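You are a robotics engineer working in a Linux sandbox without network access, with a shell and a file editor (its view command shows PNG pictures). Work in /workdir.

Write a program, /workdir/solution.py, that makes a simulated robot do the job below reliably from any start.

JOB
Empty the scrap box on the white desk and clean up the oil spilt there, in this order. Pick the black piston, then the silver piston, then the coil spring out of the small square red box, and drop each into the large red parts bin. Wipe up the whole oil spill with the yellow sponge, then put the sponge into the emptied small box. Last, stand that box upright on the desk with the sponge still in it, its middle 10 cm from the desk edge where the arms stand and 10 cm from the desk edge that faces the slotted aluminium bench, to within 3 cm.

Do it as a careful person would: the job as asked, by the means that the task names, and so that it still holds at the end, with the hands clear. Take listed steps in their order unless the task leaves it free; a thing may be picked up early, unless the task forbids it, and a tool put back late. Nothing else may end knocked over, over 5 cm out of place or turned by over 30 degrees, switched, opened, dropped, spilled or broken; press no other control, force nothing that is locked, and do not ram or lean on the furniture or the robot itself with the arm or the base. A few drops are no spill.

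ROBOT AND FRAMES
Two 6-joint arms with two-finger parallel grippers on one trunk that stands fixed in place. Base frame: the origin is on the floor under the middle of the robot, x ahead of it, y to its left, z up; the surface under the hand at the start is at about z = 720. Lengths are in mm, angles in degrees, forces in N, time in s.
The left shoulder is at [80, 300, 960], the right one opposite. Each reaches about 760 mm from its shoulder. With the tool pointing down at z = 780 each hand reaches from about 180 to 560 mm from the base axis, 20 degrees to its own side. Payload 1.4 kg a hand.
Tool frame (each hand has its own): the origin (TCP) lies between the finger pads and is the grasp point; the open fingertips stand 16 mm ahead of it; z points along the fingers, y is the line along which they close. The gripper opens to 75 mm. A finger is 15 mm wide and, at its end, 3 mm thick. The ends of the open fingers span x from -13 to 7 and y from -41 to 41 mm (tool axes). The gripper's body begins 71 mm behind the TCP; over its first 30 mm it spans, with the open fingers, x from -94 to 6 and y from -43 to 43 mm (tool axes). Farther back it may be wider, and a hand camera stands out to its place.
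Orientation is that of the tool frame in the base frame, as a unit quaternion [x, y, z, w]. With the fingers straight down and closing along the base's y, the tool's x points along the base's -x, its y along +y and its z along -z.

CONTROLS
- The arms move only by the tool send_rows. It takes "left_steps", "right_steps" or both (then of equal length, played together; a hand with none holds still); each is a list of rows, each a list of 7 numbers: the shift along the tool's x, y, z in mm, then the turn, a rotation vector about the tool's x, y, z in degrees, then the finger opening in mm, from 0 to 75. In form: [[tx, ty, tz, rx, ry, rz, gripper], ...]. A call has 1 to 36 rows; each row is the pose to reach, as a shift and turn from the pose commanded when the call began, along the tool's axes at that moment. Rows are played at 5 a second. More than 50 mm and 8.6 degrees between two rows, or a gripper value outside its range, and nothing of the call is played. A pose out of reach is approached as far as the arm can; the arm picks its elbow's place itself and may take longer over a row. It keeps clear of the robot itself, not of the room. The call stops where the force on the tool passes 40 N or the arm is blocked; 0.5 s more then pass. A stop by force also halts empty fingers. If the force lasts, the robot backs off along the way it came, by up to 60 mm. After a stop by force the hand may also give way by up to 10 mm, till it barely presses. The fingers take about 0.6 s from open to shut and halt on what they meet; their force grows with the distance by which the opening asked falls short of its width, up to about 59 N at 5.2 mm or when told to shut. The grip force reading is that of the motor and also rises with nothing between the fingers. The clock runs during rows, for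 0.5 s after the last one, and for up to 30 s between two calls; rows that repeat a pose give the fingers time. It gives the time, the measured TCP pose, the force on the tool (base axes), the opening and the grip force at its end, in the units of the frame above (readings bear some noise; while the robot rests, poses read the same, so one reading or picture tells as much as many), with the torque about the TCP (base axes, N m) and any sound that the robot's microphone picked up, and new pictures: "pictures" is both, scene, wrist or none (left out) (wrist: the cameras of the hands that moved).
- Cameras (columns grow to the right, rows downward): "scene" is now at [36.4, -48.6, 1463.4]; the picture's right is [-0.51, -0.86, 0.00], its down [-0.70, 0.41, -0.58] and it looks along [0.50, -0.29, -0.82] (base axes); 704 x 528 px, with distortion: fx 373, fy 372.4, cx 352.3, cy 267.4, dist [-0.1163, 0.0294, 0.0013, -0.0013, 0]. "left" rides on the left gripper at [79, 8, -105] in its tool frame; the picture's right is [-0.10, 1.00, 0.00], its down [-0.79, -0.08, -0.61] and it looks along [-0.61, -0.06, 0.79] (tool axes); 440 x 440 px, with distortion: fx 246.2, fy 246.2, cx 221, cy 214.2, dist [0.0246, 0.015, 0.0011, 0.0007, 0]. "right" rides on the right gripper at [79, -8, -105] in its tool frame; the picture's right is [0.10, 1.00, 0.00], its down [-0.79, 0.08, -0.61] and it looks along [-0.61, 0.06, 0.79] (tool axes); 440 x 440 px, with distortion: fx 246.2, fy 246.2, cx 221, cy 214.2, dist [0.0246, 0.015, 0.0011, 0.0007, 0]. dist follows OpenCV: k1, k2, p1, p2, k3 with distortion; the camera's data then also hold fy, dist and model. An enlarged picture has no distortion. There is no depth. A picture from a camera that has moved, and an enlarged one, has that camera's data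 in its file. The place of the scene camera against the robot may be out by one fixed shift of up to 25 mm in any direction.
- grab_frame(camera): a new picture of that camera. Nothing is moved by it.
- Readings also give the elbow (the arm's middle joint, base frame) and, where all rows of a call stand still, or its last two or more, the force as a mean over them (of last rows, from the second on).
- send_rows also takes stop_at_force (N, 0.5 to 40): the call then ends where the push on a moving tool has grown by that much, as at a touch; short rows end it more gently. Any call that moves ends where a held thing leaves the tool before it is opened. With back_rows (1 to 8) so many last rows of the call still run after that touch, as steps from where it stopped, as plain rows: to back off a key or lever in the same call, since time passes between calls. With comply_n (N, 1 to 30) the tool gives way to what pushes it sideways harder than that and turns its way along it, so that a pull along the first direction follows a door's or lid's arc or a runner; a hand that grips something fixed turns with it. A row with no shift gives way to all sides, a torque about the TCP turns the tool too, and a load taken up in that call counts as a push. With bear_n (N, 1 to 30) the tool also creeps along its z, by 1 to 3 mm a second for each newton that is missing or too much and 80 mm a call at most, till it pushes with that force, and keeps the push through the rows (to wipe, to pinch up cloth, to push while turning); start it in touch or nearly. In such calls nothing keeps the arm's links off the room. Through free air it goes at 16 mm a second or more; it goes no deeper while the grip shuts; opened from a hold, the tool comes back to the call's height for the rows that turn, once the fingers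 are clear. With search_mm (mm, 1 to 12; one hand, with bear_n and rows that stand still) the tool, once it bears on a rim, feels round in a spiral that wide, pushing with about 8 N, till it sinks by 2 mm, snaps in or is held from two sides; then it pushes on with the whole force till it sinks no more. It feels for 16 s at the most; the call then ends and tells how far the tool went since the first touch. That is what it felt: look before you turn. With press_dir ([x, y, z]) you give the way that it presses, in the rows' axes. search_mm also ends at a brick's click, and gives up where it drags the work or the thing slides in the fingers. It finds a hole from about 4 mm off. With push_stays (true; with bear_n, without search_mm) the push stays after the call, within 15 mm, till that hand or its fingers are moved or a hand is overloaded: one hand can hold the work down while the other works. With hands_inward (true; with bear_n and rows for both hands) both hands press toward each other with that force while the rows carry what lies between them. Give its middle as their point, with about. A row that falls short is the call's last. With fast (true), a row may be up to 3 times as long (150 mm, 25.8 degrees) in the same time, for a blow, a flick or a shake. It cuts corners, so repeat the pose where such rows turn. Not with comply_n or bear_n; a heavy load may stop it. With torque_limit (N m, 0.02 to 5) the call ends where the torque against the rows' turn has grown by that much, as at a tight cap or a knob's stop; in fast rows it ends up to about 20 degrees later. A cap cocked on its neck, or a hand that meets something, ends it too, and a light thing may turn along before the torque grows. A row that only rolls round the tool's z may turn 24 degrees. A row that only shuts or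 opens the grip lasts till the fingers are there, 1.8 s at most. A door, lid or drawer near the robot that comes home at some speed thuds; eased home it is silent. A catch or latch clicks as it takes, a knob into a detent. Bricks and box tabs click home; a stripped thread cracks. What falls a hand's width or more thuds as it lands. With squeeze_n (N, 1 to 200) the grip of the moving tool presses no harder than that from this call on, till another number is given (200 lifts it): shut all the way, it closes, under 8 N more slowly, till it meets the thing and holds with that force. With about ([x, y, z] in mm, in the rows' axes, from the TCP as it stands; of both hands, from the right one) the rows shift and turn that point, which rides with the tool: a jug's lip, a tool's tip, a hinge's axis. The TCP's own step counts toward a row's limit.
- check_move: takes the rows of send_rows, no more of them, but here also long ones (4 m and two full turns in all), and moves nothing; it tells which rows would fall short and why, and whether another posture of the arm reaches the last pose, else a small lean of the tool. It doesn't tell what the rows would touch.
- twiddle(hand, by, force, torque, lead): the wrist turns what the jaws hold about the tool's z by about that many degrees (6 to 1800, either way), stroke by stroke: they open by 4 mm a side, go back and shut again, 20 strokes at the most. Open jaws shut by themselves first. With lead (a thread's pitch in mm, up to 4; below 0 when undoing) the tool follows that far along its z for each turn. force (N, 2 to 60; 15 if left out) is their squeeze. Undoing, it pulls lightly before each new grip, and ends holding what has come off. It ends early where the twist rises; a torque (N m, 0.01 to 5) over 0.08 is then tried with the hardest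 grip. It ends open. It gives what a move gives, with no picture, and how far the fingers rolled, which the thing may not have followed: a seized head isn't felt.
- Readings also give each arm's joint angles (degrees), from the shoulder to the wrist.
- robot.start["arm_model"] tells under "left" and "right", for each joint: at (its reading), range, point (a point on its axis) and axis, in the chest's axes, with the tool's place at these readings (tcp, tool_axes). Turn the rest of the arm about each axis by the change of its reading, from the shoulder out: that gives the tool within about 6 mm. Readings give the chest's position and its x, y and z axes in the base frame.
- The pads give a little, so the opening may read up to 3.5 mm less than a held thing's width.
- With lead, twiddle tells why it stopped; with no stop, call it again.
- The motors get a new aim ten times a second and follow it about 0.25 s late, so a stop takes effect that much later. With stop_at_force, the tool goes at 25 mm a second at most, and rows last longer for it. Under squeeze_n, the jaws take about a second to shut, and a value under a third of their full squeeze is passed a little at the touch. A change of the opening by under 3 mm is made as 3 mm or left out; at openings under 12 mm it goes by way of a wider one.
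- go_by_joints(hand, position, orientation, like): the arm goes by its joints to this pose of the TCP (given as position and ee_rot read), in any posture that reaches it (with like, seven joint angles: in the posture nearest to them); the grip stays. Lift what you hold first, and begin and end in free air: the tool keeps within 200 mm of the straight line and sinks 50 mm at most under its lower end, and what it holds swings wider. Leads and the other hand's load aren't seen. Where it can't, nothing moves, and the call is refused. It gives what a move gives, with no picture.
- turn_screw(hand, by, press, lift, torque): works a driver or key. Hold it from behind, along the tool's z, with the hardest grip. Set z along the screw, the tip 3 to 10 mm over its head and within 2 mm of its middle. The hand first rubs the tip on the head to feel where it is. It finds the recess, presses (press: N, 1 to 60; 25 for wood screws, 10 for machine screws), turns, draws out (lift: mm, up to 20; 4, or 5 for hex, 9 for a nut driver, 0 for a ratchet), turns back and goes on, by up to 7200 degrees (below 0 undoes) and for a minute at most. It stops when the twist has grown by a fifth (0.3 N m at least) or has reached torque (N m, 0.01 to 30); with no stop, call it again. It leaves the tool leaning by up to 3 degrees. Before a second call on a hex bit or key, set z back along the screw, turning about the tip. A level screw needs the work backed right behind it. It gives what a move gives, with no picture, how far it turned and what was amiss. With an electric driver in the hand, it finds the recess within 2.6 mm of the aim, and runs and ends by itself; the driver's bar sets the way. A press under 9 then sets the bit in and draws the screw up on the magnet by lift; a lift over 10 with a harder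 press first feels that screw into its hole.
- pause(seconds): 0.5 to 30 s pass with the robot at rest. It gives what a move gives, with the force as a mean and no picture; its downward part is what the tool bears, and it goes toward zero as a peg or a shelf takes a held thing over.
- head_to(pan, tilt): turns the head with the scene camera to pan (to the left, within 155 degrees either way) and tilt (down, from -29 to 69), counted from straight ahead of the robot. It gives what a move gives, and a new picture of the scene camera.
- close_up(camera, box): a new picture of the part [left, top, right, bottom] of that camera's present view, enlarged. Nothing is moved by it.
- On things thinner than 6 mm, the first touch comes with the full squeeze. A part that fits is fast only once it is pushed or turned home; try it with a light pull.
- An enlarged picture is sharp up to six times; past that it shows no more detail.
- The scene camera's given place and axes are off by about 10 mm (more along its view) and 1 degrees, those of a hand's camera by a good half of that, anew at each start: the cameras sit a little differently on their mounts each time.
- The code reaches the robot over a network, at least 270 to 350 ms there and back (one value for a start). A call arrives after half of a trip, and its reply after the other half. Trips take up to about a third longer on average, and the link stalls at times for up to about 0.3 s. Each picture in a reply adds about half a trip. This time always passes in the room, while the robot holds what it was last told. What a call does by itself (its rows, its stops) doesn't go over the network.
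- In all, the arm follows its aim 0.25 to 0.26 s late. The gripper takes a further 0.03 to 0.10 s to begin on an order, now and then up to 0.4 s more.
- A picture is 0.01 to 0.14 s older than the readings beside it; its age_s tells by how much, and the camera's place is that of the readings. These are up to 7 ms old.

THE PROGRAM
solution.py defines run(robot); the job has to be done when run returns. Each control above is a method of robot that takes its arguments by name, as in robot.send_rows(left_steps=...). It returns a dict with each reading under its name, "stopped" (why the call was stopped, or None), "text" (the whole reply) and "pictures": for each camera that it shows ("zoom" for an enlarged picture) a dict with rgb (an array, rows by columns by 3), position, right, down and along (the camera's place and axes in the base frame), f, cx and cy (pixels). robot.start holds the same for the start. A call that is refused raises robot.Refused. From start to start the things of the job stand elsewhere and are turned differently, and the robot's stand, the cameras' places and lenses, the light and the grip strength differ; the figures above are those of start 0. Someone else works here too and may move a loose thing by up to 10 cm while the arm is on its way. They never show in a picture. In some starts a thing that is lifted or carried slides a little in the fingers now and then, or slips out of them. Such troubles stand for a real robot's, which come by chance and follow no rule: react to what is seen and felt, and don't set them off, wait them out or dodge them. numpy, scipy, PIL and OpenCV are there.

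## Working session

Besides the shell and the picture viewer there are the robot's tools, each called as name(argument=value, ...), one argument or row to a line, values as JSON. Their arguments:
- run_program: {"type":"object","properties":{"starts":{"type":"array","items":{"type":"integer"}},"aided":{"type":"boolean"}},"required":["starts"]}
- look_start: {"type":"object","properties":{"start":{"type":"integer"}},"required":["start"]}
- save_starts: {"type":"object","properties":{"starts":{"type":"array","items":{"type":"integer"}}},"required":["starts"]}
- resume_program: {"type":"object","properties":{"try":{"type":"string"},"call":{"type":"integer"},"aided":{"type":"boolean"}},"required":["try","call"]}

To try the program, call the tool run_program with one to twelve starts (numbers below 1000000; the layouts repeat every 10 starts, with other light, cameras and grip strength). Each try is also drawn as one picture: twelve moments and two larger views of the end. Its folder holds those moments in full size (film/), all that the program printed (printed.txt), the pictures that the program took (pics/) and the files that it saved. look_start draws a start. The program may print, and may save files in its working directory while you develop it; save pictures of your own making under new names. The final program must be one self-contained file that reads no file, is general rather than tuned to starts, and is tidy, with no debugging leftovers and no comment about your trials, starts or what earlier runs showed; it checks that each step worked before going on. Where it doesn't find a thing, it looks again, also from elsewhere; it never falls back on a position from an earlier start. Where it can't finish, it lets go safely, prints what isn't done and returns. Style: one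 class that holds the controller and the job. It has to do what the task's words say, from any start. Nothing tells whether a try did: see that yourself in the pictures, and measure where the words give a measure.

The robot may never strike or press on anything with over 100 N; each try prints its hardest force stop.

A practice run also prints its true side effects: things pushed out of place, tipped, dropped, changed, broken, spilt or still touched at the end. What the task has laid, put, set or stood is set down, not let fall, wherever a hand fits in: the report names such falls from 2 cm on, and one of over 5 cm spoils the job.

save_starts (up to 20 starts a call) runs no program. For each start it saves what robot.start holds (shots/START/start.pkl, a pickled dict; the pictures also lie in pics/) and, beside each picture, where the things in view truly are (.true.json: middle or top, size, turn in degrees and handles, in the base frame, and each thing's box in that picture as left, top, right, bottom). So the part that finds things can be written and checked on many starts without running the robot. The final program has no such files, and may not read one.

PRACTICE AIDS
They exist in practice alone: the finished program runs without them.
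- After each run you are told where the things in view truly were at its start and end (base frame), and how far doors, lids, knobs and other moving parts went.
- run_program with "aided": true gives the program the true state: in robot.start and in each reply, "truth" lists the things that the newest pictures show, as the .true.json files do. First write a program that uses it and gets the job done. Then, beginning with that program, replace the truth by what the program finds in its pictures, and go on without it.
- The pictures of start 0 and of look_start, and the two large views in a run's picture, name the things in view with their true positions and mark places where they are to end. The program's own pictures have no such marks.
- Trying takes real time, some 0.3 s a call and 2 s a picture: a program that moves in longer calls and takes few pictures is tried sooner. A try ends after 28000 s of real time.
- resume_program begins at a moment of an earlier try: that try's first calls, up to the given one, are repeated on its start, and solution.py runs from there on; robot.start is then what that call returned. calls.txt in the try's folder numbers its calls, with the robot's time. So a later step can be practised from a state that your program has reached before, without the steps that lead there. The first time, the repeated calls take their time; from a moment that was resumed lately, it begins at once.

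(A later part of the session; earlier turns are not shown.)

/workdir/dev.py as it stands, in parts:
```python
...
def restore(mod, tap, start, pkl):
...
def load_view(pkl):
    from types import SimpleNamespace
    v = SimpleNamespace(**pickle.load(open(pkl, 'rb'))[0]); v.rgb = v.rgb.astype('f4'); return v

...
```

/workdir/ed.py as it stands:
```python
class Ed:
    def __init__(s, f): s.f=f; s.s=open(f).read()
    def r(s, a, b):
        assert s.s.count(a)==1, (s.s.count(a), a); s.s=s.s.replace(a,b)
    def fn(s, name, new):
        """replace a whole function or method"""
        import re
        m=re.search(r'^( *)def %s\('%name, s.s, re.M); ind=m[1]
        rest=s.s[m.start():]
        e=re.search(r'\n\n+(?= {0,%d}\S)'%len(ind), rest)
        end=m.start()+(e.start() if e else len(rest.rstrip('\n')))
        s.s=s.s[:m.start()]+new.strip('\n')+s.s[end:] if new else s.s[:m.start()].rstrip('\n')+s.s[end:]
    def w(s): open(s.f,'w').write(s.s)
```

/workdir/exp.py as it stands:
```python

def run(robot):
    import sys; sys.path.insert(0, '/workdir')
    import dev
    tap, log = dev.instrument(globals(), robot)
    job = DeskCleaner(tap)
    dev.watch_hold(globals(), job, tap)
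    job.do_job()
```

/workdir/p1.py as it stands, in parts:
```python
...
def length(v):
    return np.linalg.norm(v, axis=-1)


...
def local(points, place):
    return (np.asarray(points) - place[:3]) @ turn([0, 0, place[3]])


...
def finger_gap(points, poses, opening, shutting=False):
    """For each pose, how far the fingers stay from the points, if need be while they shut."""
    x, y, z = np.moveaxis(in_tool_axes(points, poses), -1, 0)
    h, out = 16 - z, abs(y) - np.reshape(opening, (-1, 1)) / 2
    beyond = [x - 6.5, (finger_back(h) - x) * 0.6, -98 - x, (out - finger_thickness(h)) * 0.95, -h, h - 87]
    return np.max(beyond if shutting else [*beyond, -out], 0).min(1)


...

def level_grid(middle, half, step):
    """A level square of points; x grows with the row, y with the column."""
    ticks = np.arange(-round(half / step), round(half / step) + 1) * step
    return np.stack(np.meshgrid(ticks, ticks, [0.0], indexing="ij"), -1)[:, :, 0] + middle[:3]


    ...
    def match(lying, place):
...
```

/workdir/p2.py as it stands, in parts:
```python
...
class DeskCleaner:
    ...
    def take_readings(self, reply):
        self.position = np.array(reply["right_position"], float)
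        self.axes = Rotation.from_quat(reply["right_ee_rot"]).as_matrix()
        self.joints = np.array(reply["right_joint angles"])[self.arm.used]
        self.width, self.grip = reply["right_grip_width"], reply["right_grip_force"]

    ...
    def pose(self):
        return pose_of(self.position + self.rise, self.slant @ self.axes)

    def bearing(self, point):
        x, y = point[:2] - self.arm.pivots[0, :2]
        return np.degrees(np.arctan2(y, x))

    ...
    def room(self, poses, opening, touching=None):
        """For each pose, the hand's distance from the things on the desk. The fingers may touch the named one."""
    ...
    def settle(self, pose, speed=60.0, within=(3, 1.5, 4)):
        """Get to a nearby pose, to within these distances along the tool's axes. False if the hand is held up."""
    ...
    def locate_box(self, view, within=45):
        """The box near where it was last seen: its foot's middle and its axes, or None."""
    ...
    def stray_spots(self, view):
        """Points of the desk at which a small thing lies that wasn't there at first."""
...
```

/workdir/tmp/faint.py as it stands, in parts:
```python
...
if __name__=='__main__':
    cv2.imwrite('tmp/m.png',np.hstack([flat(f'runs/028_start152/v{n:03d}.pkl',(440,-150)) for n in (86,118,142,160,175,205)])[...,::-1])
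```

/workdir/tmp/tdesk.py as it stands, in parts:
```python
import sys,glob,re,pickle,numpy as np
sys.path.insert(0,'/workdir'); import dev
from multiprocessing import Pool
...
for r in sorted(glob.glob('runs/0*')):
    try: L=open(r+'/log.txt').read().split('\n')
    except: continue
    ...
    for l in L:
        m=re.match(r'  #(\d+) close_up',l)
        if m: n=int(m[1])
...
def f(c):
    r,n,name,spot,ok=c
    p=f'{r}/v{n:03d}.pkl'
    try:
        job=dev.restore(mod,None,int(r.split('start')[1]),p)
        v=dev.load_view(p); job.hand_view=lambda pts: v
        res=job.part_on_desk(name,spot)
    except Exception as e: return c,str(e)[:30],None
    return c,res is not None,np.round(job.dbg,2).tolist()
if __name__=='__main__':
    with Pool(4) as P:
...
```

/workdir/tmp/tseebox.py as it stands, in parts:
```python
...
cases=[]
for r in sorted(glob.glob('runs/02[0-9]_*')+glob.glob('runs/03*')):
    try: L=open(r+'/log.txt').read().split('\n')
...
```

```bash
cd /workdir && cat > tmp/tstray.py <<'E'
import sys,glob,re,pickle,numpy as np,cv2
sys.path.insert(0,'/workdir'); import dev
from multiprocessing import Pool
np.set_printoptions(precision=0,suppress=True,linewidth=200)
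mod={}; exec(open('p1.py').read()+open('p2.py').read(),mod)
cases=[]
for r in sorted(glob.glob('runs/02[1-9]*')+glob.glob('runs/03*')+glob.glob('runs/012*')):
    try: L=open(r+'/log.txt').read().split('\n')
    except: continue
    n=0
    for l in L:
        m=re.match(r'  #(\d+) close_up',l)
        if m: n=int(m[1])
        m=re.match(r'stray_spots\(<view>\) -> (.*)',l)
        if m: cases.append((r,n,m[1]))
print(len(cases))
def f(c):
    r,n,old=c
    p=f'{r}/v{n:03d}.pkl'
    try:
        job=dev.restore(mod,None,int(r.split('start')[1]),p)
        v=dev.load_view(p)
        res=job.stray_spots(v)
    except Exception as e: return c,str(e)[:30],[]
    crops=[]
    for s in res:
        g=mod['level_grid'](s,50,1.0)
        ims=[np.nan_to_num(mod['sample'](w.rgb,mod['project'](w,g)))[::-1,::-1].clip(0,255).astype('u1') for w in (job.first_overview,v)]
        im=np.hstack(ims).copy(); cv2.putText(im,f'{r[5:8]}_{r[14:]} {n}',(2,10),0,0.35,(0,0,255),1); crops.append(im)
    return c,[s[:2]-job.goal for s in res],crops
if __name__=='__main__':
    A=[]
    with Pool(4) as P:
        for c,res,crops in P.imap(f,cases):
            A+=crops
            if c[2]!='()' or len(res): print(c[0][5:],c[1],c[2].count('['),res)
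    A+=[np.zeros_like(A[0])]*(-len(A)%8)
    cv2.imwrite('tmp/m.png',np.vstack([np.hstack(A[i:i+8]) for i in range(0,len(A),8)])[...,::-1])
E
python3 tmp/tstray.py | sed 's/array//g' | tail -70
```

```text
021_start34 37 1 [([ 294., -220.])]
021_start34 68 2 [([ 231., -232.])]
021_start34 132 1 [([  22., -100.])]
021_start34 194 1 [([  12., -120.]), ([  22., -101.])]
021_start37 37 1 [([  33., -228.])]
021_start37 57 1 [([  20., -101.])]
021_start37 101 1 [([  20., -102.])]
021_start37 124 1 [([  19., -101.])]
021_start37 130 1 [([  20., -101.])]
021_start37 141 1 [([  20., -101.])]
021_start39 38 1 [([ 113., -199.])]
021_start39 97 1 [([  18., -194.])]
021_start39 125 1 [([  18., -194.])]
021_start39 131 1 [([  18., -194.])]
021_start39 143 1 [([  18., -194.])]
021_start39 164 1 [([  21., -100.])]
021_start39 170 1 [([  21., -100.])]
021_start39 176 1 [([  21., -100.])]
021_start39 186 1 [([  21., -100.])]
021_start39 197 1 [([  21., -100.])]
021_start39 207 1 [([  21., -100.])]
021_start39 217 1 [([  21., -100.])]
021_start39 227 1 [([  21., -100.])]
021_start39 238 1 [([  21., -100.])]
021_start39 248 1 [([  21., -100.])]
021_start39 258 1 [([  21., -100.])]
021_start39 268 1 [([  21., -100.])]
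021_start39 279 1 [([  21., -100.])]
022_start105 83 1 []
022_start110 78 1 []
022_start113 97 1 []
022_start114 35 1 []
022_start114 56 1 []
022_start114 81 1 [([  20., -103.])]
023_start114 56 1 []
023_start114 79 1 [([  19., -102.])]
023_start120 80 1 []
023_start122 81 1 []
023_start124 67 1 [([  20., -103.])]
023_start124 90 1 [([  21., -103.])]
023_start125 63 1 [([  21., -102.])]
023_start125 87 1 [([  21., -102.])]
023_start126 81 1 [([  19., -101.])]
023_start134 59 1 [([  22., -101.])]
023_start134 81 1 [([  22., -102.])]
026_start130 57 1 []
026_start130 81 1 [([  22., -104.])]
026_start131 36 1 []
026_start131 56 2 []
026_start140 80 1 []
026_start144 80 1 [([  22., -102.])]
027_start114 57 1 [([  18., -102.])]
027_start114 82 1 [([  18., -102.])]
027_start135 50 1 []
027_start135 74 1 [([  21., -102.])]
027_start135 96 1 [([  21., -102.])]
027_start136 85 1 [([  19., -101.])]
027_start150 56 1 [([  24., -103.])]
027_start150 80 1 [([  24., -103.])]
027_start151 92 1 [([ -95., -205.])]
028_start153 69 1 []
028_start153 97 1 [([  19., -103.])]
028_start154 80 1 [([  20., -102.])]
028_start156 84 1 [([  18., -102.])]
028_start157 39 1 []
028_start160 38 1 []
028_start160 63 1 []
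028_start160 89 1 [([  23., -103.])]
030_start178 46 1 []
030_start178 52 1 []
```

View /workdir/tmp/m.png

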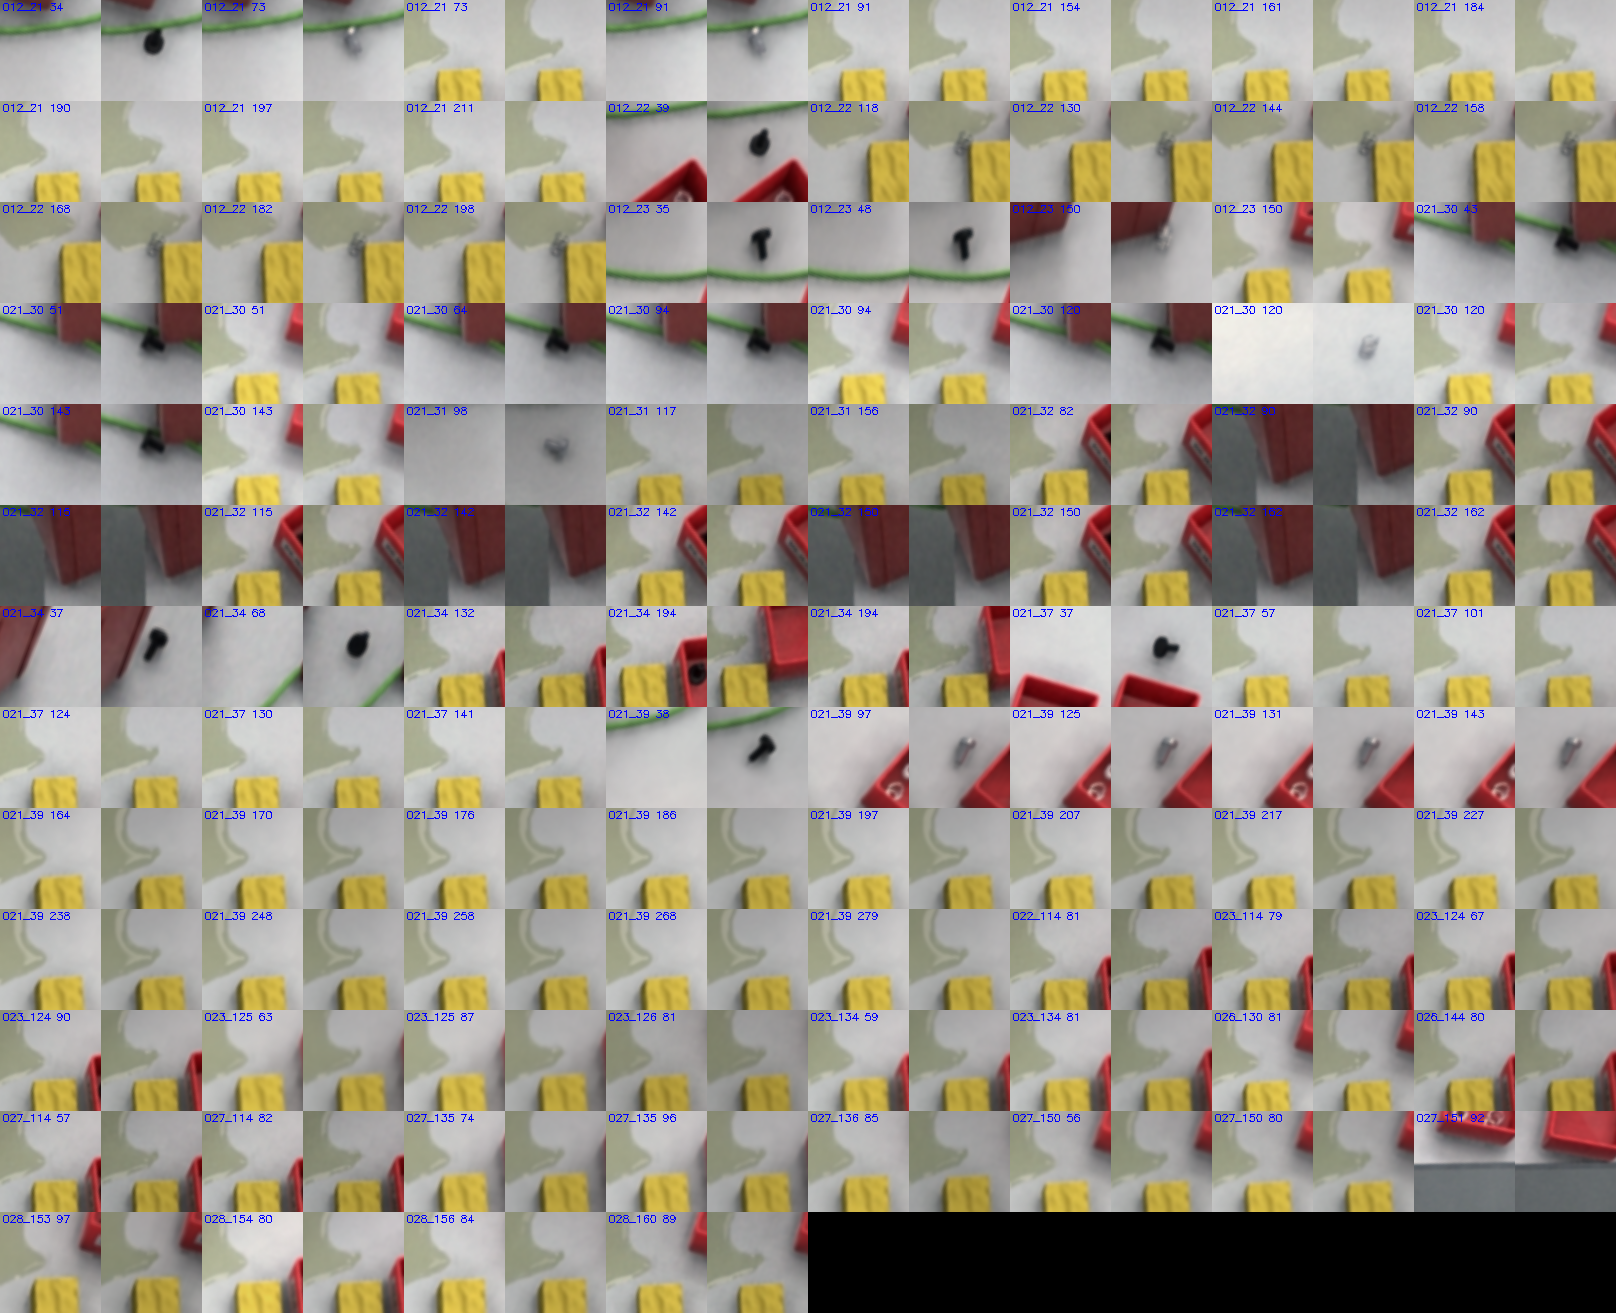

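```bash
cd /workdir && cat > tmp/tmargin.py <<'E'
import glob,re,numpy as np,collections
S=collections.defaultdict(list)
for r in sorted(glob.glob('runs/01[5-9]*')+glob.glob('runs/02*')+glob.glob('runs/03*')):
    try: L=open(r+'/log.txt').read().split('\n')
    except: continue
    cam=None; tips=0; n=0; nf=0; best={}
    for l in L:
        m=re.match(r'  #(\d+) close_up (\w+)',l)
        if m: cam=m[2]; n=int(m[1])
        m=re.match(r'refine_box -> .*, ([\d.]+)\)',l)
        if m: S['share '+cam].append((float(m[1]),r[5:],n))
        if l.startswith('fingertip_pixel'): tips+=1
        if l.startswith('fit_block -> None'): S['fitnone '+cam].append((0,r[5:],n))
        m=re.match(r'pick_part\(\(([a-z ]+), (\w+), \[.*?\], ([\d.]+), ([\d.]+)\)',l)
        if m: S['score '+m[1]].append((float(m[3]),r[5:],n)); S['strength '+m[1]].append((float(m[4]),r[5:],n))
        if 'head_to' in l: nf+=1
    S['calib'].append((-tips//2,r[5:],0)); S['head'].append((-nf,r[5:],0))
for k,v in S.items(): print(k,len(v),'median',np.median([a[0] for a in v]),sorted(v)[:14])
E
python3 tmp/tmargin.py | sed 's/_start/_/g; s/, /,/g'
```

```text
share scene 186 median 0.86 [(0.1,'026_141',12),(0.11,'028_155',9),(0.12,'023_124',9),(0.18,'026_137',14),(0.23,'021_31',9),(0.24,'019_102',10),(0.27,'023_129',9),(0.3,'017_55',9),(0.3,'026_129',9),(0.3,'027_129',9),(0.3,'030_178',10),(0.33,'028_153',9),(0.34,'023_123',10),(0.36,'022_109',10)]
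share right 1661 median 0.58 [(0.12,'030_173',146),(0.13,'030_173',173),(0.15,'030_173',212),(0.17,'030_173',186),(0.17,'030_173',240),(0.19,'030_173',226),(0.23,'019_102',147),(0.23,'030_173',200),(0.24,'019_102',149),(0.25,'030_173',160),(0.38,'023_124',76),(0.38,'026_130',67),(0.38,'027_151',78),(0.39,'023_114',22)]
score black piston 79 median 0.9 [(0.8,'021_31',68),(0.85,'021_31',49),(0.88,'020_108',37),(0.88,'021_32',50),(0.88,'021_37',45),(0.88,'023_127',26),(0.88,'027_135',39),(0.88,'027_151',27),(0.89,'017_41',26),(0.89,'017_43',30),(0.89,'019_104',26),(0.89,'020_104',27),(0.89,'021_31',33),(0.89,'021_32',30)]
strength black piston 79 median 0.79 [(0.7,'021_31',49),(0.72,'021_31',68),(0.72,'021_37',45),(0.75,'020_108',37),(0.75,'027_151',27),(0.76,'021_32',50),(0.76,'023_127',26),(0.76,'027_135',39),(0.77,'019_104',26),(0.77,'023_129',32),(0.77,'026_139',35),(0.77,'027_139',36),(0.77,'028_155',33),(0.77,'030_178',35)]
score silver piston 81 median 0.93 [(0.7,'021_39',92),(0.71,'021_34',122),(0.72,'021_39',116),(0.75,'021_39',138),(0.75,'021_39',151),(0.81,'021_39',102),(0.81,'027_129',54),(0.83,'026_129',55),(0.83,'026_149',56),(0.84,'023_129',53),(0.85,'027_139',59),(0.86,'022_109',49),(0.86,'026_139',56),(0.86,'028_159',51)]
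strength silver piston 81 median 0.84 [(0.45,'021_34',122),(0.46,'021_39',116),(0.47,'021_39',92),(0.6,'026_149',56),(0.6,'027_129',54),(0.61,'023_129',53),(0.62,'026_129',55),(0.64,'028_159',51),(0.65,'027_139',59),(0.66,'022_109',49),(0.66,'026_139',56),(0.69,'021_39',70),(0.69,'021_39',138),(0.69,'021_39',151)]
score coil spring 77 median 0.91 [(0.76,'021_30',130),(0.83,'019_102',83),(0.83,'028_161',71),(0.84,'026_139',78),(0.85,'017_41',67),(0.85,'023_127',74),(0.86,'021_31',130),(0.86,'027_139',81),(0.86,'028_156',73),(0.86,'028_157',75),(0.86,'028_160',80),(0.87,'026_140',71),(0.88,'017_55',82),(0.88,'027_136',75)]
strength coil spring 77 median 0.86 [(0.42,'021_30',130),(0.6,'028_161',71),(0.64,'026_139',78),(0.66,'027_139',81),(0.68,'028_157',75),(0.69,'017_41',67),(0.72,'023_127',74),(0.73,'021_31',130),(0.73,'030_173',91),(0.74,'028_160',80),(0.75,'022_111',69),(0.75,'022_117',73),(0.75,'026_140',71),(0.76,'028_156',73)]
calib 72 median -2.0 [(-4,'026_137',0),(-3,'017_36',0),(-3,'022_106',0),(-3,'022_116',0),(-3,'023_121',0),(-3,'026_141',0),(-2,'017_20',0),(-2,'017_41',0),(-2,'017_43',0),(-2,'017_55',0),(-2,'017_88',0),(-2,'019_102',0),(-2,'019_104',0),(-2,'020_104',0)]
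head 72 median -1.0 [(-1,'017_20',0),(-1,'017_36',0),(-1,'017_41',0),(-1,'017_43',0),(-1,'017_55',0),(-1,'017_88',0),(-1,'019_102',0),(-1,'019_104',0),(-1,'020_104',0),(-1,'020_108',0),(-1,'021_30',0),(-1,'021_31',0),(-1,'021_32',0),(-1,'021_34',0)]
fitnone scene 16 median 0.0 [(0,'017_88',10),(0,'020_108',10),(0,'021_30',9),(0,'022_113',9),(0,'022_118',9),(0,'023_121',11),(0,'023_125',10),(0,'023_128',10),(0,'026_139',10),(0,'026_149',10),(0,'027_132',10),(0,'027_133',9),(0,'027_135',10),(0,'027_138',10)]
```

```bash
cd /workdir && python3 - <<'E'
from ed import Ed
e=Ed('p2.py')
e.r('''        order = np.argsort(-merit)[:np.isfinite(merit).sum()]
''','''        merit = merit - 100 * (sum(length(poses - pose) < 15 for pose in self.missed) // 2)
        order = np.argsort(-merit)[:np.isfinite(merit).sum()]
''')
e.r('''        self.take_readings(start)
''','''        self.missed = []                                    # poses that the hand failed to home in on, and so avoids
        self.take_readings(start)
''')
e.r('''        inside, yaw = local(pose[:3], anchor), pose[3] - anchor[3]
''','''        inside, yaw = local(pose[:3], anchor), pose[3] - anchor[3]
        self.missed.append(pose)
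''')
e.r('''            self.settle(pose + offset)
        return pose
''','''            self.settle(pose + offset)
        self.missed.pop()
        return pose
''')
e.r('length((place - anchor)[:2]) > 20','length((place - anchor)[:2]) > 30')
e.r('''        merit = (np.minimum(finger_gap(sponge, poses, 14), 3) + np.minimum(self.room(poses, 14, "box"), 10)
                 - 0.05 * abs(poses[:, 4] - 16) - 0.03 * abs(poses[:, 3] - self.bearing(self.box)))
''','''        merit = (10 * np.minimum(finger_gap(sponge, poses, 14), 3) + 10 * np.minimum(self.room(poses, 14, "box"), 10)
                 - 0.5 * abs(poses[:, 4] - 16) - 0.3 * abs(poses[:, 3] - self.bearing(self.box)))
''')
e.r('''        for _ in range(3):
            found = self.locate_box(self.head_view''','''        for _ in range(5):
            found = self.locate_box(self.head_view''')
e.w()
E
cat p1.py p2.py exp.py > solution.py; python3 -c "import solution"
```

```text
(no output)
```

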